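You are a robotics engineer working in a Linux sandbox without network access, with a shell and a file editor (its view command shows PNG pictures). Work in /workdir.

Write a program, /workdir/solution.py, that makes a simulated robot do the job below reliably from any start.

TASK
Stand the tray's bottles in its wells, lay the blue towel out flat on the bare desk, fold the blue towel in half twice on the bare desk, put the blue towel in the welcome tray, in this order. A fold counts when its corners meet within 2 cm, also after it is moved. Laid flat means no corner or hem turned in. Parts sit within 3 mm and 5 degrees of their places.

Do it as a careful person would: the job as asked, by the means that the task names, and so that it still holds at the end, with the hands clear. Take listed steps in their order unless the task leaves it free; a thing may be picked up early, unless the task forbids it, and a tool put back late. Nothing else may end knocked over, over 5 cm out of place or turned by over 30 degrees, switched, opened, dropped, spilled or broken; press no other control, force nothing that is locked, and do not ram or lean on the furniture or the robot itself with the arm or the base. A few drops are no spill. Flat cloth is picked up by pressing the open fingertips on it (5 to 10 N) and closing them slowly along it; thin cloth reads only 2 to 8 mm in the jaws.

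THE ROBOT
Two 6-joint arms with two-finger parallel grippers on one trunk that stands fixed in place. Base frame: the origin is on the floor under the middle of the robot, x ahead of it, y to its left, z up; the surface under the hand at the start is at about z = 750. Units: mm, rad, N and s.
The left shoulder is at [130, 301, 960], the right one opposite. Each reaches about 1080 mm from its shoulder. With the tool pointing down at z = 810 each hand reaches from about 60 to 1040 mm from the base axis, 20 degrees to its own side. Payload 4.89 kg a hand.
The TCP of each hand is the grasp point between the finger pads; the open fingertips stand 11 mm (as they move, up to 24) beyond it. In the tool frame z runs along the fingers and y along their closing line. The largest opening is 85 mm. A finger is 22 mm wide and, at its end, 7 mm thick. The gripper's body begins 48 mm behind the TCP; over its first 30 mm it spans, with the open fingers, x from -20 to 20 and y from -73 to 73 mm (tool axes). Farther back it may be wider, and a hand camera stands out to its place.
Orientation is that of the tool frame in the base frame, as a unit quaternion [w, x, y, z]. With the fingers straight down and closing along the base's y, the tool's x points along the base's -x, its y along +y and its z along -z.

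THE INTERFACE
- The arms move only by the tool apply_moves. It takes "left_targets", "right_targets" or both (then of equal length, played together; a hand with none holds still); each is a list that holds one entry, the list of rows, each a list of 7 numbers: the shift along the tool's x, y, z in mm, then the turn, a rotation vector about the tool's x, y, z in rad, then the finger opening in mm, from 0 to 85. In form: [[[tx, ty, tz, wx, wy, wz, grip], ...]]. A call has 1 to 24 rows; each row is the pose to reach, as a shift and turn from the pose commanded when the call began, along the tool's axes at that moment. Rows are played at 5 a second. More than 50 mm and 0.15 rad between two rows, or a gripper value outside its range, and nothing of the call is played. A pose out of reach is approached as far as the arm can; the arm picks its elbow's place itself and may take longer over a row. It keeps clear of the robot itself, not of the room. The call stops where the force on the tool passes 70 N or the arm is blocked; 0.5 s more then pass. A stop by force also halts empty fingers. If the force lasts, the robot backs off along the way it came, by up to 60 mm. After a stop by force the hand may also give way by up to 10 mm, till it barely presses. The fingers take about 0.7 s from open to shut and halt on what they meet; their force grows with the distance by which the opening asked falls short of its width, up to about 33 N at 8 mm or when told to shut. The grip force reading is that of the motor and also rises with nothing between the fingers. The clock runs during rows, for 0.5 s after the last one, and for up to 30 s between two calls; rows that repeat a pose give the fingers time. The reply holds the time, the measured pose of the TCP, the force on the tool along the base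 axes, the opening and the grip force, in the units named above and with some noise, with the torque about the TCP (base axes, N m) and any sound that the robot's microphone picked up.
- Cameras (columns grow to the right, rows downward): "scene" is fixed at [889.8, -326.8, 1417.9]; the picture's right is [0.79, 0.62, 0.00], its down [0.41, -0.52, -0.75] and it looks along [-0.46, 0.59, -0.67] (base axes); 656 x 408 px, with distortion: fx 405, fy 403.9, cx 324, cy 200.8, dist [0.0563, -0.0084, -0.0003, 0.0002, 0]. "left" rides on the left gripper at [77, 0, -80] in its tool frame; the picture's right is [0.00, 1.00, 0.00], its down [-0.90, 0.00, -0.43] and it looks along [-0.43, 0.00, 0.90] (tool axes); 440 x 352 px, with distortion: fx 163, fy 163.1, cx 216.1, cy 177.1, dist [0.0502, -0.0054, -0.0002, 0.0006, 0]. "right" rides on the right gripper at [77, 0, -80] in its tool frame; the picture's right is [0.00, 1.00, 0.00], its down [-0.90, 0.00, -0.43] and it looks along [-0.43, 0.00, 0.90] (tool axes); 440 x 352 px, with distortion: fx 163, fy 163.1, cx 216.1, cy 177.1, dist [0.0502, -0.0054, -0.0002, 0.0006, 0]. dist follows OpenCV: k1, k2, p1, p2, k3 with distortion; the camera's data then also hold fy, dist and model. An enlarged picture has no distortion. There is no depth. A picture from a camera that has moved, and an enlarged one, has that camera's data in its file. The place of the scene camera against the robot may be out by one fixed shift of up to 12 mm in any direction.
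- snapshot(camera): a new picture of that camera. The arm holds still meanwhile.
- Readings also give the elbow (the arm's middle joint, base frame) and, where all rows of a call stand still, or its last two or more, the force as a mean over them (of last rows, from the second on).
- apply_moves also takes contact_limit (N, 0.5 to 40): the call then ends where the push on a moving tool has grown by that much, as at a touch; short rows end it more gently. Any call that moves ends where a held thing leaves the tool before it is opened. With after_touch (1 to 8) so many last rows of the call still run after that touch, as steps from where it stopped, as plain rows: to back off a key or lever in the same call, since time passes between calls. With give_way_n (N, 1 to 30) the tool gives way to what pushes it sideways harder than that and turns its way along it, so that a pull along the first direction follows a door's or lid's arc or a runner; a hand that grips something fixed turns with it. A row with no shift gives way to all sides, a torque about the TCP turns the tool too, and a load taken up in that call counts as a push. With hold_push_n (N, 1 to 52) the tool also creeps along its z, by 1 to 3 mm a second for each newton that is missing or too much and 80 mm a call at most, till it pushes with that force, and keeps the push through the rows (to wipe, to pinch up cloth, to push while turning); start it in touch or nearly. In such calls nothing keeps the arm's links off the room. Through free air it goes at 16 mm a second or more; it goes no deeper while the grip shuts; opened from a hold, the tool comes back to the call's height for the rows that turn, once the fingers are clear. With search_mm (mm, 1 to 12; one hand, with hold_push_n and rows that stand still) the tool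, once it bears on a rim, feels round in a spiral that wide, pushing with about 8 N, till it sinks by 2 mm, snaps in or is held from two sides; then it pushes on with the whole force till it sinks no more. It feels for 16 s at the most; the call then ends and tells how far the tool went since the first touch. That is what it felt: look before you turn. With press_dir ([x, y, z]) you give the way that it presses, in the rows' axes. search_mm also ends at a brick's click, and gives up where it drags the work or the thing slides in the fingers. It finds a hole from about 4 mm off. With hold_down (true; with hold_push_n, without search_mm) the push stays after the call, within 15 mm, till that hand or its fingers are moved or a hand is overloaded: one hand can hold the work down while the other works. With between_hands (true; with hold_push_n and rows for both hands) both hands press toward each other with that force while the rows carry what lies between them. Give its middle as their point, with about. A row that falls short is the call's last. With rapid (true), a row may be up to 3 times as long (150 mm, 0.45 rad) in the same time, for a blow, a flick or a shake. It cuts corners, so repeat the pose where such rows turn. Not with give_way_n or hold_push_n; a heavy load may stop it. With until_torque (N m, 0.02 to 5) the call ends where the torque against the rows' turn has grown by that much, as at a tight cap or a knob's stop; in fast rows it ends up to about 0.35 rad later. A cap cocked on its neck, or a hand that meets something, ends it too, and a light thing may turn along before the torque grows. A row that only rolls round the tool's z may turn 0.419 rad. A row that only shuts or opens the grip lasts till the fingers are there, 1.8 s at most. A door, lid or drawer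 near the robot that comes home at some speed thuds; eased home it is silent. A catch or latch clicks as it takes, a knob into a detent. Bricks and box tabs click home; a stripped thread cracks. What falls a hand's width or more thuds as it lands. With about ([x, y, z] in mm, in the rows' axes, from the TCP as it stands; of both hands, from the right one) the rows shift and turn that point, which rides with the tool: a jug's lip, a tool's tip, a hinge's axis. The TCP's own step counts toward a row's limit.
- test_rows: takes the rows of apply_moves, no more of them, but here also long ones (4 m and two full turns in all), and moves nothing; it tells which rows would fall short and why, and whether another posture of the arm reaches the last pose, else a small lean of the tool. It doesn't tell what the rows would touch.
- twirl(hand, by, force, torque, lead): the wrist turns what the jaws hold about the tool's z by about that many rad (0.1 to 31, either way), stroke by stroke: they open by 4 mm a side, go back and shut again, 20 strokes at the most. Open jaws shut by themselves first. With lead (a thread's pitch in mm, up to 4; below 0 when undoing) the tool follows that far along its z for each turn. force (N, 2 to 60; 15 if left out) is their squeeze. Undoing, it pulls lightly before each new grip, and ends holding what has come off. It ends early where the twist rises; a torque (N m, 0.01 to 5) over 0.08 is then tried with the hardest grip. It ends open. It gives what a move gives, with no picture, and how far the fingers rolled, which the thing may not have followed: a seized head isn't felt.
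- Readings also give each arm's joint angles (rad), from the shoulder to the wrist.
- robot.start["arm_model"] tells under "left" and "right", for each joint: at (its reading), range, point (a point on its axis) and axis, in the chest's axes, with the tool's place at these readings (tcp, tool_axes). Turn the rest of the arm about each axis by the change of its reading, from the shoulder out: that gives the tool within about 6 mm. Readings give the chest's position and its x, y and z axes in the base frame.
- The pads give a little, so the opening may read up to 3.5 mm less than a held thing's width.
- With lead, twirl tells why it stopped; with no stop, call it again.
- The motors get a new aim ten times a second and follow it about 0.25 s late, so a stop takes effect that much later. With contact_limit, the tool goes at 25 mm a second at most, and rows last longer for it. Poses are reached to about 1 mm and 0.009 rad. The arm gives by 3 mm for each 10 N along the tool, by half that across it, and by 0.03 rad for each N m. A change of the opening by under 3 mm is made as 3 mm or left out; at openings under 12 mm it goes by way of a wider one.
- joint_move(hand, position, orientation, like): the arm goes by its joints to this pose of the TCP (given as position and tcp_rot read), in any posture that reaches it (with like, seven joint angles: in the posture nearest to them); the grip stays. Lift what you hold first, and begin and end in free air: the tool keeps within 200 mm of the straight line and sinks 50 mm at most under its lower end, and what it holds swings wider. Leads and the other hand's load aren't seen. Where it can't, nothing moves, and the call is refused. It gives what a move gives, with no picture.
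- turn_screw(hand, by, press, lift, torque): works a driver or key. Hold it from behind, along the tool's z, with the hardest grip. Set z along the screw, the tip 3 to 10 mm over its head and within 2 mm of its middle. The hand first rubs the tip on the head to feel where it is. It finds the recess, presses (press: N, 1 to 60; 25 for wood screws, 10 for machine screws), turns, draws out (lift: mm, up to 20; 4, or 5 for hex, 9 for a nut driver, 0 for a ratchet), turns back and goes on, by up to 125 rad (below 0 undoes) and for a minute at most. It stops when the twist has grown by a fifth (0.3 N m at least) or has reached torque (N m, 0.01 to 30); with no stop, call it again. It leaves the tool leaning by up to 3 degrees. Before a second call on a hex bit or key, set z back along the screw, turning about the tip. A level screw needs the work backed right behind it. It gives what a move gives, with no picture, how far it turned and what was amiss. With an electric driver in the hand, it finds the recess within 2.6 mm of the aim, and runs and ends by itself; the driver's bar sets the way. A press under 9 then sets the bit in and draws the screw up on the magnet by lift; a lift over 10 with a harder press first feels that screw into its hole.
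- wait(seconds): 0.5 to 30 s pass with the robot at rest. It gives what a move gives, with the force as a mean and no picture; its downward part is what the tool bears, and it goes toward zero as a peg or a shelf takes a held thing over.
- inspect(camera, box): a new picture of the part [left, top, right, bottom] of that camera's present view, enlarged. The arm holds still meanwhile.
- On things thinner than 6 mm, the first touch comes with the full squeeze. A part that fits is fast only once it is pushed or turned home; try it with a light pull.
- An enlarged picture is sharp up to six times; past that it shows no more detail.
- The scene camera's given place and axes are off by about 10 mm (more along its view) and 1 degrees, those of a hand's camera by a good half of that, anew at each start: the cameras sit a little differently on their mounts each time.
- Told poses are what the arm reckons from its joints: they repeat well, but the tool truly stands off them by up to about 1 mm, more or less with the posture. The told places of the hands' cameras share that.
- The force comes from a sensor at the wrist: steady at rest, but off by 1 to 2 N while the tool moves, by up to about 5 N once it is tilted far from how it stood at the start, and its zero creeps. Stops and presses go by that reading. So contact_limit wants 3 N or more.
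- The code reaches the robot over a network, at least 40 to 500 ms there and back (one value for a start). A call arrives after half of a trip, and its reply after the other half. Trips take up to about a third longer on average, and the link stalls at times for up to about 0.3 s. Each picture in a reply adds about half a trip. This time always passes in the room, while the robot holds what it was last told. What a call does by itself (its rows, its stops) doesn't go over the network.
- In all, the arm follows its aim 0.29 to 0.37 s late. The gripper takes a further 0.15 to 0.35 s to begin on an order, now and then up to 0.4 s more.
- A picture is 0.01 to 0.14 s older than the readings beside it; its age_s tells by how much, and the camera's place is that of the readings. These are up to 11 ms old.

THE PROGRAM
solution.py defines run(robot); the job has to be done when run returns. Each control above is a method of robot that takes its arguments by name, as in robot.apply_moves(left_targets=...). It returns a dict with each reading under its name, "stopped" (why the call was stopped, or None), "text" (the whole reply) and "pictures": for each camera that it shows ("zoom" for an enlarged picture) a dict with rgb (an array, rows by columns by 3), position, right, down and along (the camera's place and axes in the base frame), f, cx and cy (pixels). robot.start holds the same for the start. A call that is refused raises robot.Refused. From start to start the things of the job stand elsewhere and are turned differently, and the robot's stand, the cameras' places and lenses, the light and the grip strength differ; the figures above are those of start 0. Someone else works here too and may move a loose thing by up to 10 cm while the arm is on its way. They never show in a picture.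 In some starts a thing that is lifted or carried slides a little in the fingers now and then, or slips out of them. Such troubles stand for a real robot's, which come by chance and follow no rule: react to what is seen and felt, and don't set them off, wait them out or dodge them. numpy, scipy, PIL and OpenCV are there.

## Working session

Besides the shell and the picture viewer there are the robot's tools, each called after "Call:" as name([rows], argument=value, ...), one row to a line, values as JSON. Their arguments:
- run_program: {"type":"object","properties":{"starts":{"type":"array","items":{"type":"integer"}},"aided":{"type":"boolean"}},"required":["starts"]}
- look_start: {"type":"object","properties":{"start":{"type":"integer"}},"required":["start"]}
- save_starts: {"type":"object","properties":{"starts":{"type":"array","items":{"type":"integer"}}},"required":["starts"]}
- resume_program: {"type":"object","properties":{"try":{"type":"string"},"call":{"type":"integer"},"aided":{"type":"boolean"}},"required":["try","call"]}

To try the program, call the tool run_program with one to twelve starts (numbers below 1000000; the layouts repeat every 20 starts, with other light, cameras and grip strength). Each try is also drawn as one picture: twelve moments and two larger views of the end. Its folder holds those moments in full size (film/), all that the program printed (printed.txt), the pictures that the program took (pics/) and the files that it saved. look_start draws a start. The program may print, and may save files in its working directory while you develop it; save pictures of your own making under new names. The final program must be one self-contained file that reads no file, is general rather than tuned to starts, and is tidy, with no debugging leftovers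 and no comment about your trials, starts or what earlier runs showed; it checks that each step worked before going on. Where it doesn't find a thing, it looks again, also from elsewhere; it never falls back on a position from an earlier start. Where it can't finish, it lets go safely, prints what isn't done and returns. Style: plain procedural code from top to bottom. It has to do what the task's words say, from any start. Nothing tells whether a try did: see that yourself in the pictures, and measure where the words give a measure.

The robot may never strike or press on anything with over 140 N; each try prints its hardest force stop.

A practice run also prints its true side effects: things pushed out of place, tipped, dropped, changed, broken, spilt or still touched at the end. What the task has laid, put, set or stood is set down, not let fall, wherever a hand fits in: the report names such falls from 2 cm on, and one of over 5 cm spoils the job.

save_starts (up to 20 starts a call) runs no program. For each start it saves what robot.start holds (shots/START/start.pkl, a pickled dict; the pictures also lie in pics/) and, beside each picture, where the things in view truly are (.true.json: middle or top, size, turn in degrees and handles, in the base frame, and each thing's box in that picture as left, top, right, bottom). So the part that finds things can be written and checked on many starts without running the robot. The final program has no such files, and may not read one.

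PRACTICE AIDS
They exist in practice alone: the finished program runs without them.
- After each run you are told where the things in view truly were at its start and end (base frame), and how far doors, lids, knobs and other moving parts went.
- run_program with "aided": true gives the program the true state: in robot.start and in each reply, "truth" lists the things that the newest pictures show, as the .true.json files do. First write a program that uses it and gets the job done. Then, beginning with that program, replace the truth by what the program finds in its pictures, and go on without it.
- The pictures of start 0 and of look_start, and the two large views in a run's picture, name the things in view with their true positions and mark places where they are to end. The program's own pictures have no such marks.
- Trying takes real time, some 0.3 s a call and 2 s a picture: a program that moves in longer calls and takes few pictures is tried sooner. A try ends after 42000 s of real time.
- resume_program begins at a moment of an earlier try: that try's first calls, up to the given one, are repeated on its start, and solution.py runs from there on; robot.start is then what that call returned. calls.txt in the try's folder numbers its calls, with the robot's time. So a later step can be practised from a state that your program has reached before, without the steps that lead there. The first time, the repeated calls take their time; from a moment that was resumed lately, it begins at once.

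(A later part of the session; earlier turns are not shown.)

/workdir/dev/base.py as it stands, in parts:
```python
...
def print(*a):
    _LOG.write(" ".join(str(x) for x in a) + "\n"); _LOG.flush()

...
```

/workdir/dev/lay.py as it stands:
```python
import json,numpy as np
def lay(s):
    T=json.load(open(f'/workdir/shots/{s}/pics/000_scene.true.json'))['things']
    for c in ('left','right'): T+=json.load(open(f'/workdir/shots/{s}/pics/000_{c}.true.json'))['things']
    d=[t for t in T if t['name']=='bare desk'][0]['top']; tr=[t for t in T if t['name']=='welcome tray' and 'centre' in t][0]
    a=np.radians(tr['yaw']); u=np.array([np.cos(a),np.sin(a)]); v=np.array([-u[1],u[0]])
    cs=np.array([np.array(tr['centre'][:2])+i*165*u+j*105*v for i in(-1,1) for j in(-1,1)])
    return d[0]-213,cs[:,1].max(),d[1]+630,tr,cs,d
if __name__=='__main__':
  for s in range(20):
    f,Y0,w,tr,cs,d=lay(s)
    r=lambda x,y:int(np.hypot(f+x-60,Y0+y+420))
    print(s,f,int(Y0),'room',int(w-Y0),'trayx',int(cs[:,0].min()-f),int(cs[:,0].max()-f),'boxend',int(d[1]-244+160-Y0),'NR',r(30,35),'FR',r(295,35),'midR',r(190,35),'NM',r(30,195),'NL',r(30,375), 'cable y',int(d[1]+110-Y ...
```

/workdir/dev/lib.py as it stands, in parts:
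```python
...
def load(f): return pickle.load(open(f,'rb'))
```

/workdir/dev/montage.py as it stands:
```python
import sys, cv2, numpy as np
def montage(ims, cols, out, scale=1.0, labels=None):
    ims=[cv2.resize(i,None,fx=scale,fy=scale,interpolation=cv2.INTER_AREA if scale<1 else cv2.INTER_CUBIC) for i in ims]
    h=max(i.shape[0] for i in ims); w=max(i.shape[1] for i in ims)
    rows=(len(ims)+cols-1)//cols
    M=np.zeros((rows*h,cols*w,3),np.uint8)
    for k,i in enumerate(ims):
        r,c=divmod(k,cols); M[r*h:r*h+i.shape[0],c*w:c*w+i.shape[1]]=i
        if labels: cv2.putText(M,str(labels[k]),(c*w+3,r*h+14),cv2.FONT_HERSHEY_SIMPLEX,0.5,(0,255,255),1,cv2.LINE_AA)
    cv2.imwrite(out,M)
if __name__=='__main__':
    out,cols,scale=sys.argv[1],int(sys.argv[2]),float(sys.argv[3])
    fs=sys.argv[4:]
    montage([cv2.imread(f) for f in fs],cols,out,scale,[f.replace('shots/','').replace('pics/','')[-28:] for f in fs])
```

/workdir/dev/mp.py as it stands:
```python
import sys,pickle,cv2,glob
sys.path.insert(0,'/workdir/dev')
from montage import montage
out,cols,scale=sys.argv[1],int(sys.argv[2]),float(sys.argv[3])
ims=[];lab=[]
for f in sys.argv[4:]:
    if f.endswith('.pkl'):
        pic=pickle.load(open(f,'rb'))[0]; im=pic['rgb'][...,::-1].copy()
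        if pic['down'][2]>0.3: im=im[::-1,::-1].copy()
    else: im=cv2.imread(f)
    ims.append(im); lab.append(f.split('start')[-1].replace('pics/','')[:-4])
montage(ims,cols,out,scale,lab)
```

```bash
cd /workdir; cat dev/base.py; cat dev/e5.py
```

```text
import time, pickle
import numpy as np
import cv2
from scipy.spatial.transform import Rotation as Rot

HANDS = ("left", "right")
S = {}

def rz(a):
    return Rot.from_rotvec([0, 0, a]).as_matrix()

def rot(v):
    return Rot.from_rotvec(v).as_matrix()

DOWN = np.diag([-1.0, 1.0, -1.0])

def down(yaw=0.0, pitch=0.0, roll=0.0):
    return rz(yaw) @ rot([0, pitch, 0]) @ rot([roll, 0, 0]) @ DOWN

def note(reply):
    for h in HANDS:
        if h + "_position" in reply:
            w, x, y, z = reply[h + "_tcp_rot"]
            S[h]["p"] = np.array(reply[h + "_position"], float)
            S[h]["R"] = Rot.from_quat([x, y, z, w]).as_matrix()
            S[h]["open"] = reply[h + "_opening"]
            S[h]["F"] = np.array(reply[h + "_force"], float)
    S["last"] = reply
    if reply.get("truth"):
        S["truth"] = reply["truth"]
    return reply

def init(robot):
    S["robot"] = robot
    for h in HANDS:
        S[h] = {"grip": 85.0}
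    note(robot.start)
    for h in HANDS:
        S[h]["grip"] = 0.0 if S[h]["open"] < 12 else min(85.0, S[h]["open"])
    S["t0"] = time.time()

def play(paths, **kw):
    """paths: hand -> list of (p, R, grip), one per row"""
    n = len(next(iter(paths.values())))
    for i in range(0, n, 24):
        args = {}
        for h, path in paths.items():
            p0, R0 = S[h]["p"], S[h]["R"]
            rows = [[*map(float, R0.T @ (p - p0)), *map(float, Rot.from_matrix(R0.T @ R).as_rotvec()), float(g)] for p, R, g in path[i:i + 24]]
            args[h + "_targets"] = [rows]
            S[h]["grip"] = rows[-1][6]
        r = note(S["robot"].apply_moves(**args, **kw))
        if r["stopped"]:
            break
    return r

def route(legs, speed=200.0, turn=0.65, hold=0, **kw):
    """legs: hand -> list of (p, R, grip) with None for unchanged."""
    cur = {h: (S[h]["p"], S[h]["R"], S[h]["grip"]) for h in legs}
    paths = {h: [] for h in legs}
    for k in range(len(next(iter(legs.values())))):
        nxt, n = {}, 1
        for h in legs:
            p, R, g = legs[h][k]
            nxt[h] = (cur[h][0] if p is None else np.array(p, float), cur[h][1] if R is None else R, cur[h][2] if g is None else g)
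            ang = Rot.from_matrix(cur[h][1].T @ nxt[h][1]).magnitude()
            n = max(n, int(np.ceil(np.linalg.norm(nxt[h][0] - cur[h][0]) / (speed / 5))), int(np.ceil(ang / (turn / 5))))
        for h in legs:
            v = Rot.from_matrix(cur[h][1].T @ nxt[h][1]).as_rotvec()
            for i in range(1, n + 1):
                paths[h].append((cur[h][0] + (nxt[h][0] - cur[h][0]) * i / n, cur[h][1] @ rot(v * i / n), nxt[h][2]))
        cur = nxt
    for h in legs:
        paths[h] += [paths[h][-1]] * hold
    return play(paths, **kw)

def go(h, p=None, R=None, g=None, **kw):
    return route({h: [(p, R, g)]}, **kw)

def show(tag):
    r = S["last"]
    print(f"[{tag}] t={r.get('t')} real={time.time()-S['t0']:.0f} stop={r['stopped']}", *[f"| {h} p={S[h]['p'].round(1)} o={S[h]['open']} F={S[h]['F']}" for h in HANDS])

def truth(name):
    return [t for t in S["truth"] if t["name"] == name]

def towel(tag=""):
    t = truth("blue towel")
    if t:
        t = t[0]
        print("  towel", tag, {k: v for k, v in t.items() if k not in ("name", "box", "boxes", "corners")})
        return t

def snap(cam):
    return note(S["robot"].snapshot(camera=cam))["pictures"][cam]

def zoom(cam, box):
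    return note(S["robot"].inspect(camera=cam, box=[float(b) for b in box]))["pictures"]["zoom"]

def tip_len(g):
    return float(np.interp(g, [0, 20, 45, 65, 85], [24, 24, 22, 18, 11]))

def pinch(h, q, R, g=40, force=7, z0=750):
    Rz = R[:, 2]
    go(h, np.array([q[0], q[1], z0]) - Rz * tip_len(g) + [0, 0, 50], R, g)
    go(h, np.array([q[0], q[1], z0]) - Rz * tip_len(g) + [0, 0, 14], speed=120)
    go(h, np.array([q[0], q[1], z0]) - Rz * tip_len(g) + [0, 0, -8], speed=25, contact_limit=4)
    p, R = S[h]["p"], S[h]["R"]
    d = R.T @ np.array([0, 0, -1.0])
    play({h: [(p, R, g)] * 2 + [(p, R, x) for x in np.linspace(g - 4, 0, 8)] + [(p, R, 0)] * 1}, hold_push_n=force, press_dir=[float(x) for x in d])
    show("pinch " + h)

def top_view(c, z=1010):
    go("left", [c[0] - 20, c[1], z], down(0, 0.44), 85, speed=240)
    zoom("left", [90, 60, 350, 268])
    return towel("view")

def aim(az, tilt=0.0, roll=0.0):
    return rz(az) @ rot([0, -tilt, 0]) @ DOWN @ rz(roll)

def project(pic, P):
    d = np.asarray(P, float) - pic["position"]
    z = d @ pic["along"]
    return np.stack([pic["cx"] + pic["f"] * (d @ pic["right"]) / z, pic["cy"] + pic["f"] * (d @ pic["down"]) / z], -1)

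def on_plane(pic, uv, z):
    uv = np.asarray(uv, float)
    d = pic["along"] + (uv[..., :1] - pic["cx"]) / pic["f"] * pic["right"] + (uv[..., 1:] - pic["cy"]) / pic["f"] * pic["down"]
    return pic["position"] + d * ((z - pic["position"][2]) / d[..., 2:])

def blue(rgb):
    f = cv2.GaussianBlur(rgb.astype(np.float32), (0, 0), 0.8)
    r, g, b = f[..., 0], f[..., 1], f[..., 2]
    return ((b - r) / (b + r + 10) > 0.08) & (b > g) & (b > 25)

def outline(pic, z=757):
    m = blue(pic["rgb"]).astype(np.uint8)
    cs, _ = cv2.findContours(m, cv2.RETR_EXTERNAL, cv2.CHAIN_APPROX_NONE)
    c = max(cs, key=cv2.contourArea)[:, 0]
    P = on_plane(pic, c, z)[:, :2]
    return P, cv2.contourArea(P.astype(np.float32))

def survey(x, y, tag=""):
    route({"left": [(np.r_[S["left"]["p"][:2], max(S["left"]["p"][2], 880)], None, None), ([x + 10, y, 1070], down(0, 0.15), 85)]}, speed=240)
    pic = zoom("left", [85, 20, 355, 236])
    P, a = outline(pic)
    t = truth("blue towel")[0]
    print(f" {tag} area {a:.0f} open {t['lies_open']} top {t['top_z']}", np.array(t["own_corners"]).astype(int).tolist())
    return P, a, np.array(t["own_corners"])

RB = np.array([60.0, -420.0])

def right_aim(q, az=None):
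    d = np.array(q[:2]) - RB
    r = np.linalg.norm(d)
    return aim(np.arctan2(d[1], d[0]) if az is None else az, np.radians(np.interp(r, [860, 930, 975, 1010], [10, 20, 28, 35])))

def unit(v):
    return np.asarray(v, float) / np.linalg.norm(v)

def show(tag):
    r = S["last"]
    print(f"[{tag}] t={r.get('t')} {(r['stopped'] or '')[:50]}", *[f"|{h[0]} {S[h]['p'].round().astype(int)} o={S[h]['open']} F={S[h]['F']}" for h in HANDS])

_LOG = open("log.txt", "w")
def print(*a):
    _LOG.write(" ".join(str(x) for x in a) + "\n"); _LOG.flush()

def save(name, pic):
    pickle.dump((pic, S.get("truth"), {h: dict(S[h]) for h in HANDS}), open(name + ".pkl", "wb"))

def wrap(a):
    return (a + np.pi) % (2 * np.pi) - np.pi

def inward(P, k, r=45):
    img = np.zeros((200, 200), np.uint8)
    cv2.fillPoly(img, [np.round((P - k)[:, ::-1] + 100).astype(np.int32)], 1)
    i, j = np.nonzero(img)
    ok = np.hypot(i - 100, j - 100) < r
    return unit([i[ok].mean() - 100, j[ok].mean() - 100])

def corners():
    return np.array(truth("blue towel")[0]["own_corners"])

def wait(s):
    return note(S["robot"].wait(seconds=s))

def W(X, Y, z):
    return np.array([S["front"] + X, S["Y0"] + Y, z], float)

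def rel(P):
    P = np.array(P, float)
    P[..., 0] -= S["front"]; P[..., 1] -= S["Y0"]
    return P.round().astype(int).tolist()

def tinfo(tag):
    t = truth("blue towel")
    if t:
        print(f"  {tag}: open {t[0]['lies_open']} top {t[0]['top_z']} oc", rel(t[0]["own_corners"]))

def show(tag):
    r = S["last"]
    print(f"[{tag}] t={r.get('t')} {(r['stopped'] or '')[:70]}", *[f"|{h[0]} {rel(S[h]['p'])} o={S[h]['open']} F={S[h]['F']}" for h in HANDS])

def keep(name, pic):
    S["n"] = S.get("n", 0) + 1
    save(f"{S['n']:02d}_{name}", pic)
    return pic

def right_pose(p, along_x=True):
    """jaws closing along x, leaning outward as far as the reach asks"""
    d = np.array(p[:2]) - RB
    r = np.linalg.norm(d) + max(0, p[2] - 900) * 0.22
    tilt = np.radians(np.interp(r, [850, 930, 975, 1010, 1040, 1060], [8, 20, 28, 36, 46, 54]))
    az = np.arctan2(d[1], d[0])
    if along_x:
        return rot([min(tilt / np.sin(az), 0.9), 0, 0]) @ down(-np.pi / 2)
    return rot(tilt * np.array([np.sin(az), -np.cos(az), 0])) @ down(-np.pi / 2)

LX = down(np.pi / 2)

def survey(tag):
    route({"left": [(np.r_[S["left"]["p"][:2], max(S["left"]["p"][2], 880)], None, None), (W(223, 220, 1070), down(0, 0.15), 85)]}, speed=240)
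    pic = keep(tag, zoom("left", [85, 20, 355, 236]))
    P, a = outline(pic, 754)
    print(f" survey {tag} area {a:.0f}"); tinfo(tag)
    return P, a

def left_yaw(d):
    yaw = np.arctan2(d[1], d[0]) - np.pi / 2
    return (yaw + 1.0) % np.pi - 1.0

def pinch2(targets, g=36, force=7):
    base = {h: np.r_[q[:2], 750] - R[:, 2] * tip_len(g) for h, (q, R) in targets.items()}
    route({h: [(base[h] + [0, 0, 70], R, g), (base[h] + [0, 0, 20], R, g)] for h, (q, R) in targets.items()})
    for h in targets:
        go(h, base[h] + [0, 0, -8], speed=25, contact_limit=4)
        p, R = S[h]["p"], S[h]["R"]
        d = R.T @ np.array([0, 0, -1.0])
        play({h: [(p, R, g)] * 2 + [(p, R, x) for x in np.linspace(g - 4, 0, 8)] + [(p, R, 0)]}, hold_push_n=force, press_dir=[float(x) for x in d])
        go(h, S[h]["p"] + [0, 0, 6])
    show("pinch")
    return all(S[h]["open"] > 1.2 for h in targets)

def low_ray(pic):
    m = blue(pic["rgb"]).astype(np.uint8)
    cs, _ = cv2.findContours(m, cv2.RETR_EXTERNAL, cv2.CHAIN_APPROX_NONE)
    uv = max(cs, key=cv2.contourArea)[:, 0].astype(float)
    d = pic["along"] + (uv[:, :1] - pic["cx"]) / pic["f"] * pic["right"] + (uv[:, 1:] - pic["cy"]) / pic["f"] * pic["down"]
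    d /= np.linalg.norm(d, axis=1)[:, None]
    return pic["position"], d[np.argmin(d[:, 2])]

def cross_rays(rays):
    A = sum(np.eye(3) - np.outer(d, d) for o, d in rays)
    return np.linalg.solve(A, sum((np.eye(3) - np.outer(d, d)) @ o for o, d in rays))

def hang():
    H = W(130, 150, 1270)
    az0 = np.arctan2(*(H[:2] - RB)[::-1])
    eye = lambda az: (np.r_[H[:2] - 330 * np.array([np.cos(az), np.sin(az)]), 1010], aim(az, 1.1), 85)
    route({"left": [(np.r_[S["left"]["p"][:2], 1000], None, None), (H, LX, None)], "right": [(None, None, None), eye(az0 - 0.15)]}, hold=8)
    rays = [low_ray(keep("hang", zoom("right", [90, 20, 350, 300])))]
    route({"right": [eye(az0 + 0.3)]})
    rays.append(low_ray(zoom("right", [90, 20, 350, 300])))
    tip = cross_rays(rays)
    oc = corners()
    print("  hang tip", rel(tip), "L", round(1270 - tip[2]), "true dists", np.linalg.norm(oc - H + [0, 0, 15], axis=1).round(), "o", S["left"]["open"]); tinfo("hang")
    return tip - H

def tip_of(P, direction):
    A = P[np.argmax(P @ direction)]
    return A, inward(P, A)

def stretch(yr, lo, hi, z):
    pr = W(-45, yr, z)
    route({h: [(S[h]["p"] + [0, 0, max(0, 900 - S[h]["p"][2])], None, None)] for h in HANDS}, speed=150)
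    route({"left": [(W(-45, yr + lo, z), LX, None)], "right": [(pr, right_pose(pr), None)]}, speed=150, hold=3)
    go("left", W(-45, yr + hi, z), speed=20, contact_limit=3); show("taut")
    w = S["left"]["p"][1] - S["right"]["p"][1]
    go("left", S["left"]["p"] - [0, 5, 0], hold=3)
    print("  w", round(w))
    return w

def drag_in(path):
    yl, yr = S["left"]["p"][1] - S["Y0"], S["right"]["p"][1] - S["Y0"]
    route({"left": [(W(X, yl, z), None, None) for X, z in path], "right": [(W(X, yr, z), right_pose(W(X, yr, z), False), None) for X, z in path]}, speed=120)
    show("laid")

def park_right():
    route({"right": [(S["right"]["p"] + [0, 0, 130], None, None), (W(60, -260, 1020), down(0), 85)]}, speed=240)

def lay_flat():
    w = stretch(45, 270, 400, 1090)
    keep("stretched", snap("scene")); tinfo("stretched")
    drag_in([(-45, 835), (230, 825), (305, 790)])
    route({h: [(None, None, 40)] for h in HANDS}, hold=3)
    route({h: [(S[h]["p"] + [15, 0, 45], None, None)] for h in HANDS}, speed=80)
    park_right()
    return w

def unfold():
    P, a = survey("heap")
    c = P.mean(0)
    ok = (P[:, 1] > S["Y0"] + 70) & (P[:, 0] > S["front"] + 20) & (P[:, 0] < S["front"] + 370)
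    A = P[np.argmax(np.linalg.norm(P - c, axis=1) * ok)]
    d = inward(P, A)
    for k in range(4):
        print("  tip err", np.linalg.norm(corners()[:, :2] - A, axis=1).min().round())
        if not pinch2({"left": (A + 24 * d, down(left_yaw(d)))}, 42):
            go("left", S["left"]["p"] + [0, 0, 60], g=42)
            pinch2({"left": (A + 34 * d, down(left_yaw(d)))}, 50)
        off = hang()
        L = -off[2]
        if L > 440 or k == 3:
            break
        s = W(190, 30, 750 + L + 30) - [off[0], off[1] * 0.7, 0]
        e = W(190, min(450, 130 + L), 810)
        route({"left": [(s, None, None)]}, speed=150, hold=2)
        route({"left": [(s + [0, 150, -80], None, None), (e, None, None)]}, speed=150)
        go("left", g=60, hold=2)
        P, a = survey("line")
        A, d = tip_of(P, np.array([0, -1.0]))
    s = W(15, 75, 750 + L + 20) - [off[0], off[1], 0]
    route({"left": [(s, None, None)]}, speed=120, hold=2)
    e = W(320, 85, 750 + L - 190)
    route({"left": [(s + [110, 0, -60], None, None), (e, None, None)]}, speed=130)
    q = W(60, 70, 900)
    go("right", q + [0, -40, 0], rot([0.2, 0, 0]) @ down(0, 0.2), 85)
    pic = keep("trail", zoom("right", [60, 20, 380, 276])); tinfo("trail")
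    P, a = outline(pic, 754)
    A, d = tip_of(P, np.array([-1.0, 0]))
    print("  tip", rel(A), d.round(2), "err", np.linalg.norm(corners()[:, :2] - A, axis=1).min().round())
    q = np.r_[A + 24 * d, 775]
    if not pinch2({"right": (q, right_pose(q))}, 42):
        go("right", S["right"]["p"] + [0, 0, 60], g=42)
        pinch2({"right": (q + [12, 0, 0], right_pose(q))}, 50)
    route({"left": [(W(200, 250, 1080), None, None)], "right": [(S["right"]["p"] + [0, 0, 150], None, None)]}, speed=150)
    w = stretch(-30, 330, 490, 1040)
    keep("diag", snap("scene")); tinfo("diag")
    drag_in([(-45, 880), (180, 875), (250, 850)])
    go("left", S["left"]["p"] - [0, 0, 50])
    go("left", g=50, hold=2)
    P, a = survey("peaks")
    A, d = tip_of(P, unit([-1.0, 0.35]))
    C = S["right"]["p"][:2]
    print("  peak", rel(A), d.round(2), "err", np.linalg.norm(corners()[:, :2] - A, axis=1).min().round(), "from C", np.linalg.norm(A - C).round())
    if not pinch2({"left": (A + 24 * d, down(left_yaw(d)))}, 42):
        go("left", S["left"]["p"] + [0, 0, 60], g=42)
        pinch2({"left": (A + 34 * d, down(left_yaw(d)))}, 50)
    lay_flat()

def quad(P):
    return [P[np.argmax(P @ d)] for d in ([-1, -1], [-1, 1], [1, 1], [1, -1])]   # NR NL FL FR

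def pinch_near(NR, NL):
    ql, qr = np.r_[NL + [24, -15], 775], np.r_[NR + [24, 15], 775]
    return pinch2({"left": (ql, LX), "right": (qr, right_pose(qr))}, 36)

def let_go():
    route({h: [(None, None, 36)] for h in HANDS if S[h]["grip"] < 1}, hold=3)

def fold1(P):
    NR, NL, FL, FR = quad(P)
    pinch_near(NR, NL)
    pl, pr = S["left"]["p"].copy(), S["right"]["p"].copy()
    back = FR[0] - S["front"] - 200
    route({"left": [(pl + [-back, 0, 15], None, None)], "right": [(pr + [-back, 0, 15], None, None)]}, speed=100)
    keep("pulled", snap("left")); tinfo("pulled")
    oc = corners(); far = oc[np.argsort(oc[:, 0])[2:]]; far = far[np.argsort(far[:, 1])]
    a = {h: S[h]["p"].copy() for h in HANDS}
    b = {"left": np.r_[far[1, :2] + [-30, -15], 785], "right": np.r_[far[0, :2] + [-30, 15], 785]}
    legs = {}
    for h in HANDS:
        pts = [a[h] + (b[h] - a[h]) * f + [0, 0, z] for f, z in ((0.2, 65), (0.5, 105), (0.8, 55), (1, 0))]
        legs[h] = [(p, right_pose(p, False) if h == "right" else None, None) for p in pts]
    route(legs, speed=110); show("fold1")
    keep("f1hold", snap("left")); tinfo("f1hold")
    let_go()
    route({h: [(S[h]["p"] + [8, 0, 50], None, None)] for h in HANDS}, speed=80)
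    park_right()

def fold2(P, g):
    NR, NL, FL, FR = quad(P)
    a, b = (NL + FL) / 2, (NR + FR) / 2
    u = unit(b - a)
    pinch2({"left": (a + (g / 2 + 8) * u, down(left_yaw(u)))}, g)
    p0 = S["left"]["p"].copy()
    p1 = np.r_[b - (g / 2 + 14) * u, 792]
    pts = [p0 + (p1 - p0) * f + [0, 0, z] for f, z in ((0.15, 70), (0.5, 140))]
    route({"left": [(p, None, None) for p in pts]}, speed=110)
    keep("f2top", snap("scene")); tinfo("f2top")
    pts = [p0 + (p1 - p0) * f + [0, 0, z] for f, z in ((0.85, 55), (1, 0))]
    route({"left": [(p, None, None) for p in pts]}, speed=110); show("fold2")
    keep("f2hold", snap("left")); tinfo("f2hold")
    let_go()
    go("left", S["left"]["p"] + np.r_[8 * u, 50], speed=80)

def run(robot):
    init(robot)
    desk = truth("bare desk")[0]["top"]
    tr = [t for t in truth("welcome tray") if "centre" in t][0]
    a = np.radians(tr["yaw"])
    S["front"], S["Y0"] = desk[0] - 213, tr["centre"][1] + 165 * abs(np.sin(a)) + 105 * abs(np.cos(a))
    go("right", W(60, -260, 1020), down(0), 85)
    unfold()
    for k in range(3):
        P, a = survey("flat")
        if truth("blue towel")[0]["lies_open"] > 0.96 and k > 0:
            break
        if k == 2 or a < 60000:
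            return
        NR, NL, FL, FR = quad(P)
        print("  quad", rel([NR, NL, FL, FR]))
        if min(NR[0], NL[0]) < S["front"] - 5:
            print("overhang")
        pinch_near(NR, NL)
        lay_flat()
    fold1(P)
    P, a = survey("half")
    fold2(P, 44 if int(tr["centre"][0]) % 2 else 64)
    P, a = survey("quarter")
```

View /workdir/start0/pics/000_scene.png

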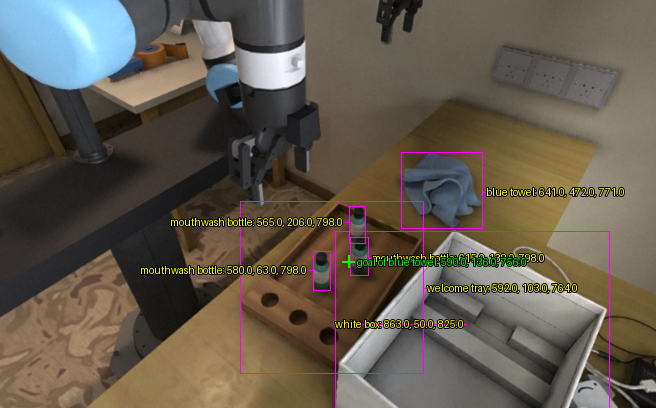

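```bash
cd /workdir; cat dev/hem.py; cat dev/see1.py; cat dev/e6.py; python3 dev/lay.py; ls runs/008_start3 runs/009_start1; cat shots/0/pics/000_scene.true.json | python3 -c "
import json,sys
d=json.load(sys.stdin)
for t in d['things']: print(t)"
```

```text
import sys,pickle,glob,numpy as np,cv2
sys.path.insert(0,'/workdir/dev')
import os; os.chdir('/tmp')
from base import *
os.chdir('/workdir')
import builtins; print=builtins.print
from scipy.ndimage import map_coordinates, gaussian_filter1d

def blueness(rgb):
    f = cv2.GaussianBlur(rgb.astype(np.float32), (0, 0), 0.7)
    return (f[..., 2] - f[..., 0]) / (f[..., 2] + f[..., 0] + 10)

def outline2(pic, z=754):
    m = blue(pic["rgb"]).astype(np.uint8)
    big = cv2.resize(blueness(pic["rgb"]), None, fx=3, fy=3, interpolation=cv2.INTER_LINEAR)
    near = cv2.resize(cv2.dilate(m, np.ones((5, 5))), None, fx=3, fy=3, interpolation=cv2.INTER_NEAREST)
    cs, _ = cv2.findContours(((big > 0.03) & (near > 0)).astype(np.uint8), cv2.RETR_EXTERNAL, cv2.CHAIN_APPROX_NONE)
    P = on_plane(pic, (max(cs, key=cv2.contourArea)[:, 0] - 1) / 3, z)[:, :2]
    if cv2.contourArea(P.astype(np.float32), True) < 0:
        P = P[::-1]
    P = gaussian_filter1d(P, 2, axis=0, mode="wrap")
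    s = np.r_[0, np.cumsum(np.linalg.norm(np.diff(P, axis=0), axis=1))]
    t = np.arange(0, s[-1], 2.0)
    return np.c_[np.interp(t, s, P[:, 0]), np.interp(t, s, P[:, 1])]

def line(Q):
    c = Q.mean(0)
    d = np.linalg.svd(Q - c, full_matrices=False)[2][0]
    d *= np.sign(d @ (Q[-1] - Q[0]))
    return c, d, np.abs((Q - c) @ [-d[1], d[0]]).max()

def find_corners(P):
    n = len(P)
    a, b = P - np.roll(P, 8, 0), np.roll(P, -8, 0) - P
    turn = np.arctan2(a[:, 0] * b[:, 1] - a[:, 1] * b[:, 0], (a * b).sum(1))
    out = []
    for i in range(n):
        if turn[i] < 0.8 or turn[i] < turn[np.arange(i - 8, i + 9) % n].max():
            continue
        c1, d1, e1 = line(P[np.arange(i - 22, i - 2) % n]); c2, d2, e2 = line(P[np.arange(i + 3, i + 23) % n])
        ang = 180 - np.degrees(np.arctan2(d1[0] * d2[1] - d1[1] * d2[0], d1 @ d2))
        t = np.linalg.lstsq(np.c_[d1, -d2], c2 - c1, rcond=None)[0]
        K = c1 + t[0] * d1
        out.append(dict(i=i, p=K, ang=ang, err=max(e1, e2), blunt=np.linalg.norm(P - K, axis=1).min(), d=(-d1, d2)))
    return out

def profile(pic, P, idx):
    n = len(P)
    t = P[(idx + 2) % n] - P[(idx - 2) % n]; t /= np.linalg.norm(t, axis=1)[:, None]
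    nin = np.c_[-t[:, 1], t[:, 0]]
    g = pic["rgb"].astype(np.float32).sum(2)
    out = []
    for o in (-14, -7, -3, 3, 6, 12, 20):
        uv = project(pic, np.c_[P[idx % n] + o * nin, np.full(len(idx), 754)])
        out.append(np.median(map_coordinates(g, uv.T[::-1], order=1, mode="nearest")))
    out = np.array(out)
    return np.r_[out[1:3] / out[0], out[3:6] / out[6]]

if __name__ == '__main__':
    np.set_printoptions(precision=2, suppress=True, linewidth=200)
    rows = []
    for f in sorted(glob.glob('runs/008_start*/*.pkl')):
        if not any(k in f for k in ('heap', 'line', 'peaks', 'flat', 'half', 'quarter')): continue
        pic, T, _ = pickle.load(open(f, 'rb'))
        oc = np.array([t for t in T if t['name'] == 'blue towel'][0]['own_corners'])
        P = outline2(pic)
        for c in find_corners(P):
            d = np.linalg.norm(oc[:, :2] - c['p'], axis=1)
            if abs(c['ang'] - 90) < 25 and c['err'] < 2.5:
                rows.append((d.min(), f[14:-4], c['ang'], c['err'], c['blunt'], oc[d.argmin(), 2], profile(pic, P, np.arange(c['i'] - 25, c['i'] - 5)), profile(pic, P, np.arange(c['i'] + 5, c['i'] + 25))))
    for r in sorted(rows, key=lambda r: r[0]):
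        print(f"{r[0]:.0f} {r[1]} ang {r[2]:.0f} err {r[3]:.1f} blunt {r[4]:.1f} z {r[5]:.0f}", r[6][[1,2,3]], r[7][[1,2,3]])
import sys; sys.path.insert(0,'/workdir/dev')
from hem import *
from lay import lay
from scipy.optimize import least_squares
from itertools import combinations
RIM=778.0

def top_view(pic, z, step):
    """The picture redrawn on the level z; rows run along x, columns along y. Gives the image, its valid part and its origin."""
    h, w = pic["rgb"].shape[:2]
    lo = np.maximum(on_plane(pic, [[0, 0], [w, 0], [0, h], [w, h]], z)[:, :2].min(0), pic["position"][:2] - 520)
    hi = np.minimum(on_plane(pic, [[0, 0], [w, 0], [0, h], [w, h]], z)[:, :2].max(0), pic["position"][:2] + 520)
    X, Y = np.meshgrid(np.arange(lo[0], hi[0], step), np.arange(lo[1], hi[1], step), indexing="ij")
    uv = project(pic, np.stack([X, Y, np.full_like(X, z)], -1)).astype(np.float32)
    valid = (uv[..., 0] > 0) & (uv[..., 0] < w - 1) & (uv[..., 1] > 0) & (uv[..., 1] < h - 1)
    return cv2.remap(pic["rgb"].astype(np.float32), uv[..., 0], uv[..., 1], cv2.INTER_LINEAR, borderMode=cv2.BORDER_REPLICATE), valid, lo

def sample(pic, img, P):
    uv = project(pic, P)
    return map_coordinates(img, [uv[..., 1], uv[..., 0]], order=1, mode="nearest")

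def fit_circle(pic, img, c, z, radius):
    """Refines the middle of a dark disc on the level z from the steps in img along rays."""
    a = np.linspace(0, 2 * np.pi, 48, endpoint=False)
    d = np.c_[np.cos(a), np.sin(a)]
    r = np.arange(radius - 4, radius + 4, 0.2)
    for _ in range(3):
        P = c + d[:, None] * r[None, :, None]
        rise = gaussian_filter1d(sample(pic, img, np.concatenate([P, np.full(P.shape[:2] + (1,), z)], -1)), 3, axis=1, order=1, mode="nearest")
        edge = r[rise.argmax(1)]
        fit = least_squares(lambda v: edge - v[2] - d @ v[:2], [0, 0, radius], loss="soft_l1", f_scale=0.4)
        c = c + fit.x[:2]
    return c, fit.x[2], np.median(np.abs(fit.fun))

def find_wells(pic):
    img, valid, lo = top_view(pic, RIM, 1.5)
    g = cv2.GaussianBlur(np.log(img[..., 0] + 8), (0, 0), 0.8)
    steps = []
    for a in np.linspace(0, 2 * np.pi, 16, endpoint=False):
        at = lambda r: np.roll(g, (-round(r * np.cos(a) / 1.5), -round(r * np.sin(a) / 1.5)), (0, 1))
        steps.append(at(21) - at(13.5))
    score = np.sort(steps, axis=0)[1:6].mean(0) * cv2.erode(valid.astype(np.uint8), np.ones((21, 21)))
    peaks = np.argwhere((score > 0.08) & (score == cv2.dilate(score, np.ones((21, 21)))))
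    peaks = peaks[np.argsort(-score[tuple(peaks.T)])[:14]]
    best, found = 0, None
    for trio in combinations(peaks, 3):
        q = lo + 1.5 * np.array(sorted(trio, key=lambda p: p[0]))
        worth = min(score[tuple(p)] for p in trio)
        if abs(np.linalg.norm(q[2] - q[0]) - 126) < 9 and np.linalg.norm(q[0] + q[2] - 2 * q[1]) < 9 and worth > best:
            best, found = worth, q
    if found is None:
        return None
    g = np.log(pic["rgb"][..., 0].astype(np.float32) + 8)
    fits = [fit_circle(pic, g, q, RIM, 17) for q in found]
    S['dbg']=(best,[round(f[1],1) for f in fits],[round(f[2],2) for f in fits])
    return np.array([f[0] for f in fits])

def corrected(pic, fix):
    C = np.c_[pic["right"], pic["down"], pic["along"]]
    D = C @ rot(fix[:3] / 200)
    return dict(pic, position=pic["position"] + C @ fix[3:], right=D[:, 0], down=D[:, 1], along=D[:, 2])

def calibrate(views):
    """views: (hand, picture, pixels of the wells)"""
    def errors(v):
        fixes, wells = {"left": v[:6], "right": v[6:12]}, v[12:18].reshape(3, 2)
        e = [(on_plane(corrected(pic, fixes[h]), uv, RIM + v[18])[:, :2] - wells).ravel() / 0.5 for h, pic, uv in views]
        return np.concatenate(e + [v[:12] / 4, v[18:] / 1.0])
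    h, pic, uv = views[0]
    fit = least_squares(errors, np.r_[np.zeros(12), on_plane(pic, uv, RIM)[:, :2].ravel(), 0], loss="soft_l1")
    return fit

if __name__=='__main__':
    np.set_printoptions(precision=1,suppress=True,linewidth=200)
    for s in (1,2,6,7,10,11,17,18):
        tr=lay(s)[3]; a=np.radians(tr['yaw']); u=np.array([np.cos(a),np.sin(a)]); v=np.array([-u[1],u[0]])
        views=[]; out=[]
        for f in sorted(glob.glob(f'runs/009_start{s}/*.pkl')):
            if 'near' in f or 'over_l' in f: continue
            pic,T,H=pickle.load(open(f,'rb'))
            w=find_wells(pic); h='left' if 'left' in f else 'right'
            out.append('-' if w is None else f"{S['dbg'][0]:.2f}")
            if s==6: print(f[-12:],H[h]['p'],H[h]['R'][:,0], S['dbg'])
            if w is not None and 'cal' in f: views.append((h,pic,project(pic,np.c_[w,[RIM]*3])))
        fit=calibrate(views); x=fit.x; w=x[12:18].reshape(3,2)-tr['centre'][:2]
        print(s,*out); print('   fix',x[:6],x[6:12],'dz',x[18].round(1),'rms',(np.std(fit.fun[:-13])*0.5).round(2),'u',w@u,'v',w@v)
        pic,T,H=pickle.load(open(f'runs/009_start{s}/08_bottles.pkl','rb'))
        pickle.dump({'left':x[:6],'right':x[6:12]},open(f'runs/009_start{s}/fix.p','wb'))

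def keep(name, pic):
    S["n"] = S.get("n", 0) + 1
    save(f"{S['n']:02d}_{name}", pic)
    return pic

CAM = np.array([77.0, 0, -80])

def view(h, target, yaw, pitch, dist, name, half=75):
    R = down(yaw, pitch)
    along = R @ np.array([-0.43, 0, 0.903])
    ray = R @ unit([-0.26, 0, 0.966])
    go(h, target - ray * dist - R @ CAM, R, 85, speed=240, hold=1)
    return keep(name, zoom(h, [216 - half, 150 - half * 0.8, 216 + half, 150 + half * 0.8]))

def run(robot):
    init(robot)
    desk = truth("bare desk")[0]["top"]
    tr = [t for t in truth("welcome tray") if "centre" in t][0]
    a = np.radians(tr["yaw"])
    c = np.r_[np.array(tr["centre"][:2]) + 132 * np.array([np.cos(a), np.sin(a)]), 778]
    route({"left": [([560, 560, 1120], down(0, 0.15), 85)], "right": [([590, 30, 1120], down(0, 0.15), 85)]}, hold=1)
    keep("over_r", zoom("right", [65, 5, 375, 253]))
    keep("over_l", zoom("left", [65, 5, 375, 253]))
    for h, sg in (("right", 1), ("left", -1)):
        if h == "left":
            go("right", [430, -480, 1080], down(0))
        for k, (yaw, pitch, dist) in enumerate([(0, 0.26, 350), (-1.4, 0.26, 250), (0, 0.0, 240), (1.4, 0.26, 250), (0, 0.6, 260)]):
            view(h, c, yaw, pitch, dist, f"cal_{h}{k}")
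        if h == "right":
            view(h, np.r_[tr["centre"][:2], 840], 0, 0.26, 280, "bottles", 100)
            b = np.array(truth("mouthwash bottle")[0]["centre"])
            go(h, np.r_[b[:2], 880], down(0), 50, hold=1)
            keep("near", zoom(h, [150, 130, 290, 242]))
0 452.0 274 room 649 trayx 23 256 boxend -64 NR 843 FR 1002 midR 933 NM 984 NL 1150 cable y 129
1 352.0 381 room 542 trayx 28 261 boxend -171 NR 896 FR 1022 midR 965 NM 1047 NL 1220 cable y 22
2 502.0 273 room 650 trayx 7 234 boxend -63 NR 867 FR 1036 midR 964 NM 1005 NL 1167 cable y 130
3 502.0 173 room 650 trayx 28 261 boxend -63 NR 786 FR 968 midR 891 NM 919 NL 1077 cable y 130
4 452.0 219 room 654 trayx 15 230 boxend -59 NR 795 FR 962 midR 891 NM 935 NL 1099 cable y 134
5 452.0 270 room 653 trayx 20 241 boxend -60 NR 839 FR 999 midR 930 NM 980 NL 1146 cable y 133
6 502.0 323 room 650 trayx 5 248 boxend -63 NR 910 FR 1071 midR 1002 NM 1050 NL 1213 cable y 130
7 452.0 321 room 652 trayx 24 239 boxend -61 NR 884 FR 1037 midR 970 NM 1027 NL 1193 cable y 132
8 452.0 170 room 653 trayx 24 245 boxend -60 NR 754 FR 929 midR 854 NM 891 NL 1053 cable y 133
9 502.0 277 room 646 trayx 13 250 boxend -67 NR 871 FR 1039 midR 967 NM 1009 NL 1171 cable y 126
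10 502.0 208 room 565 trayx 22 255 boxend -148 NR 814 FR 991 midR 916 NM 949 NL 1109 cable y 45
11 352.0 103 room 670 trayx 28 261 boxend -43 NR 645 FR 810 midR 738 NM 787 NL 954 cable y 150
12 452.0 270 room 653 trayx 8 223 boxend -60 NR 839 FR 999 midR 930 NM 981 NL 1146 cable y 133
13 402.0 205 room 669 trayx 10 220 boxend -45 NR 757 FR 917 midR 847 NM 900 NL 1066 cable y 149
14 452.0 219 room 654 trayx 41 268 boxend -59 NR 795 FR 962 midR 890 NM 934 NL 1098 cable y 134
15 402.0 240 room 583 trayx 36 263 boxend -130 NR 788 FR 942 midR 875 NM 932 NL 1100 cable y 63
16 502.0 172 room 651 trayx 14 235 boxend -62 NR 785 FR 967 midR 890 NM 918 NL 1076 cable y 131
17 452.0 330 room 593 trayx 11 244 boxend -120 NR 892 FR 1043 midR 977 NM 1035 NL 1202 cable y 73
18 402.0 164 room 659 trayx 42 269 boxend -54 NR 722 FR 888 midR 816 NM 863 NL 1028 cable y 139
19 402.0 322 room 651 trayx 16 243 boxend -62 NR 861 FR 1004 midR 941 NM 1008 NL 1177 cable y 131
runs/008_start3:
01_heap.pkl
02_hang.pkl
03_line.pkl
04_hang.pkl
05_line.pkl
06_hang.pkl
07_line.pkl
08_hang.pkl
09_trail.pkl
10_diag.pkl
11_peaks.pkl
12_stretched.pkl
13_flat.pkl
14_stretched.pkl
15_flat.pkl
16_pulled.pkl
17_f1hold.pkl
18_half.pkl
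19_f2top.pkl
20_f2hold.pkl
21_quarter.pkl
calls.txt
film
film.png
log.txt
pics
printed.txt
solution.py

runs/009_start1:
01_over_r.pkl
02_over_l.pkl
03_cal_right0.pkl
04_cal_right1.pkl
05_cal_right2.pkl
06_cal_right3.pkl
07_cal_right4.pkl
08_bottles.pkl
09_near.pkl
10_cal_left0.pkl
11_cal_left1.pkl
12_cal_left2.pkl
13_cal_left3.pkl
14_cal_left4.pkl
calls.txt
film
film.png
fix.p
log.txt
pics
printed.txt
solution.py
{'name': 'welcome tray', 'centre': [592.0, 103.0, 764.0], 'size': [330.0, 210.0, 28.0], 'yaw': -86.0, 'tilt': 0, 'foot_top_z': [750.0, 778.0], 'box': [240, 201, 423, 373]}
{'name': 'mouthwash bottle', 'centre': [565.0, 206.0, 798.0], 'size': [30.0, 30.0, 84.0], 'yaw': -86.0, 'tilt': 0, 'foot_top_z': [756.0, 840.0], 'box': [349, 206, 365, 243]}
{'name': 'mouthwash bottle', 'centre': [615.0, 138.0, 798.0], 'size': [30.0, 30.0, 84.0], 'yaw': -86.0, 'tilt': 0, 'foot_top_z': [756.0, 840.0], 'box': [350, 237, 368, 275]}
{'name': 'mouthwash bottle', 'centre': [580.0, 63.0, 798.0], 'size': [30.0, 30.0, 84.0], 'yaw': -86.0, 'tilt': 0, 'foot_top_z': [756.0, 840.0], 'box': [313, 251, 330, 290]}
{'name': 'blue towel', 'centre': [641.0, 472.0, 771.0], 'corners': [[731.0, 486.0, 756.0], [550.0, 595.0, 753.0], [539.0, 444.0, 761.0], [711.0, 371.0, 757.0]], 'top_z': 827.0, 'own_corners': [[656.0, 516.0, 753.0], [717.0, 399.0, 753.0], [638.0, 362.0, 753.0], [549.0, 562.0, 753.0]], 'lies_open': 0.29, 'box': [401, 152, 482, 228]}
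{'name': 'bare desk', 'top': [665.0, 294.0, 750.0], 'size': [1260.0, 426.0], 'yaw': -90.0}
{'name': 'welcome tray', 'top': [590.0, 136.0, 756.0], 'size': [248.0, 194.0], 'yaw': -86.0}
{'name': 'white box', 'centre': [863.0, 50.0, 825.0], 'size': [314.0, 234.0, 150.0], 'yaw': -93.0, 'tilt': 0, 'foot_top_z': [750.0, 900.0], 'box': [335, 231, 609, 414]}
```

```bash
cd /workdir; python3 - <<'E'
import pickle,numpy as np
for s in range(20):
    d=pickle.load(open(f'shots/{s}/start.pkl','rb'))
    print(s,d['left_position'],d['right_position'],d['left_opening'],d['right_opening'],np.round(d['left_tcp_rot'],2),np.round(d['right_tcp_rot'],2))
E
python3 dev/mp.py view/a.png 3 1 runs/009_start1/01_over_r.pkl runs/009_start1/02_over_l.pkl runs/009_start1/08_bottles.pkl runs/009_start17/02_over_l.pkl runs/009_start6/02_over_l.pkl runs/009_start6/09_near.pkl
```

```text
0 [446.3, 492.5, 1088.7] [560.7, -6.8, 1051.2] 85.1 85.1 [0. 0. 1. 0.] [0. 0. 1. 0.]
1 [544.5, 581.6, 1066.9] [468.9, 69.8, 1049.9] 85.3 85.3 [-0.  0.  1. -0.] [0. 0. 1. 0.]
2 [464.7, 530.1, 1078.5] [559.0, -44.2, 1064.9] 85.1 85.1 [-0.  0.  1. -0.] [0. 0. 1. 0.]
3 [604.7, 401.2, 1016.5] [588.4, -124.2, 1086.9] 85.1 85.1 [0. 0. 1. 0.] [0. 0. 1. 0.]
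4 [452.5, 467.6, 1084.8] [560.3, 1.7, 1081.4] 85.1 85.1 [0. 0. 1. 0.] [0. 0. 1. 0.]
5 [446.8, 430.2, 1040.2] [473.7, -3.8, 1121.5] 85.2 85.2 [0. 0. 1. 0.] [ 0. -0.  1.  0.]
6 [548.4, 514.9, 1120.4] [557.7, 54.8, 1063.6] 85.1 85.1 [-0.  0.  1.  0.] [0. 0. 1. 0.]
7 [369.3, 496.0, 1037.4] [467.1, 81.2, 1046.7] 85.2 85.2 [0. 0. 1. 0.] [0. 0. 1. 0.]
8 [522.8, 390.1, 1054.1] [473.0, -37.3, 1125.8] 85.3 85.3 [0. 0. 1. 0.] [0. 0. 1. 0.]
9 [473.9, 533.7, 1055.9] [560.2, -23.0, 1082.2] 85.1 85.1 [0. 0. 1. 0.] [0. 0. 1. 0.]
10 [545.5, 383.8, 1104.8] [552.3, -98.4, 1031.2] 85.1 85.1 [0. 0. 1. 0.] [0. 0. 1. 0.]
11 [683.9, 367.8, 1063.8] [552.1, -95.3, 1059.5] 85.2 85.2 [0. 0. 1. 0.] [0. 0. 1. 0.]
12 [570.5, 527.4, 1111.9] [559.8, 10.2, 1082.8] 85.2 85.2 [0. 0. 1. 0.] [0. 0. 1. 0.]
13 [579.4, 477.9, 1034.8] [557.6, -54.6, 1060.8] 85.2 85.2 [0. 0. 1. 0.] [0. 0. 1. 0.]
14 [552.4, 464.3, 1019.7] [559.5, -37.4, 1024.8] 85.2 85.2 [0. 0. 1. 0.] [0. 0. 1. 0.]
15 [572.5, 542.4, 1048.3] [560.4, 13.8, 1091.4] 85.2 85.2 [0. 0. 1. 0.] [0. 0. 1. 0.]
16 [583.6, 422.8, 1026.9] [610.1, -142.5, 1098.2] 85.2 85.2 [0. 0. 1. 0.] [0. 0. 1. 0.]
17 [522.5, 568.3, 1028.7] [560.2, 1.8, 1085.1] 85.2 85.2 [0. 0. 1. 0.] [0. 0. 1. 0.]
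18 [490.6, 342.7, 1085.8] [471.3, -53.0, 1109.2] 85.0 85.0 [ 0. -0.  1.  0.] [0. 0. 1. 0.]
19 [405.3, 504.2, 1089.2] [465.5, 90.9, 1041.5] 85.3 85.3 [0. 0. 1. 0.] [ 0.  0.  1. -0.]
```

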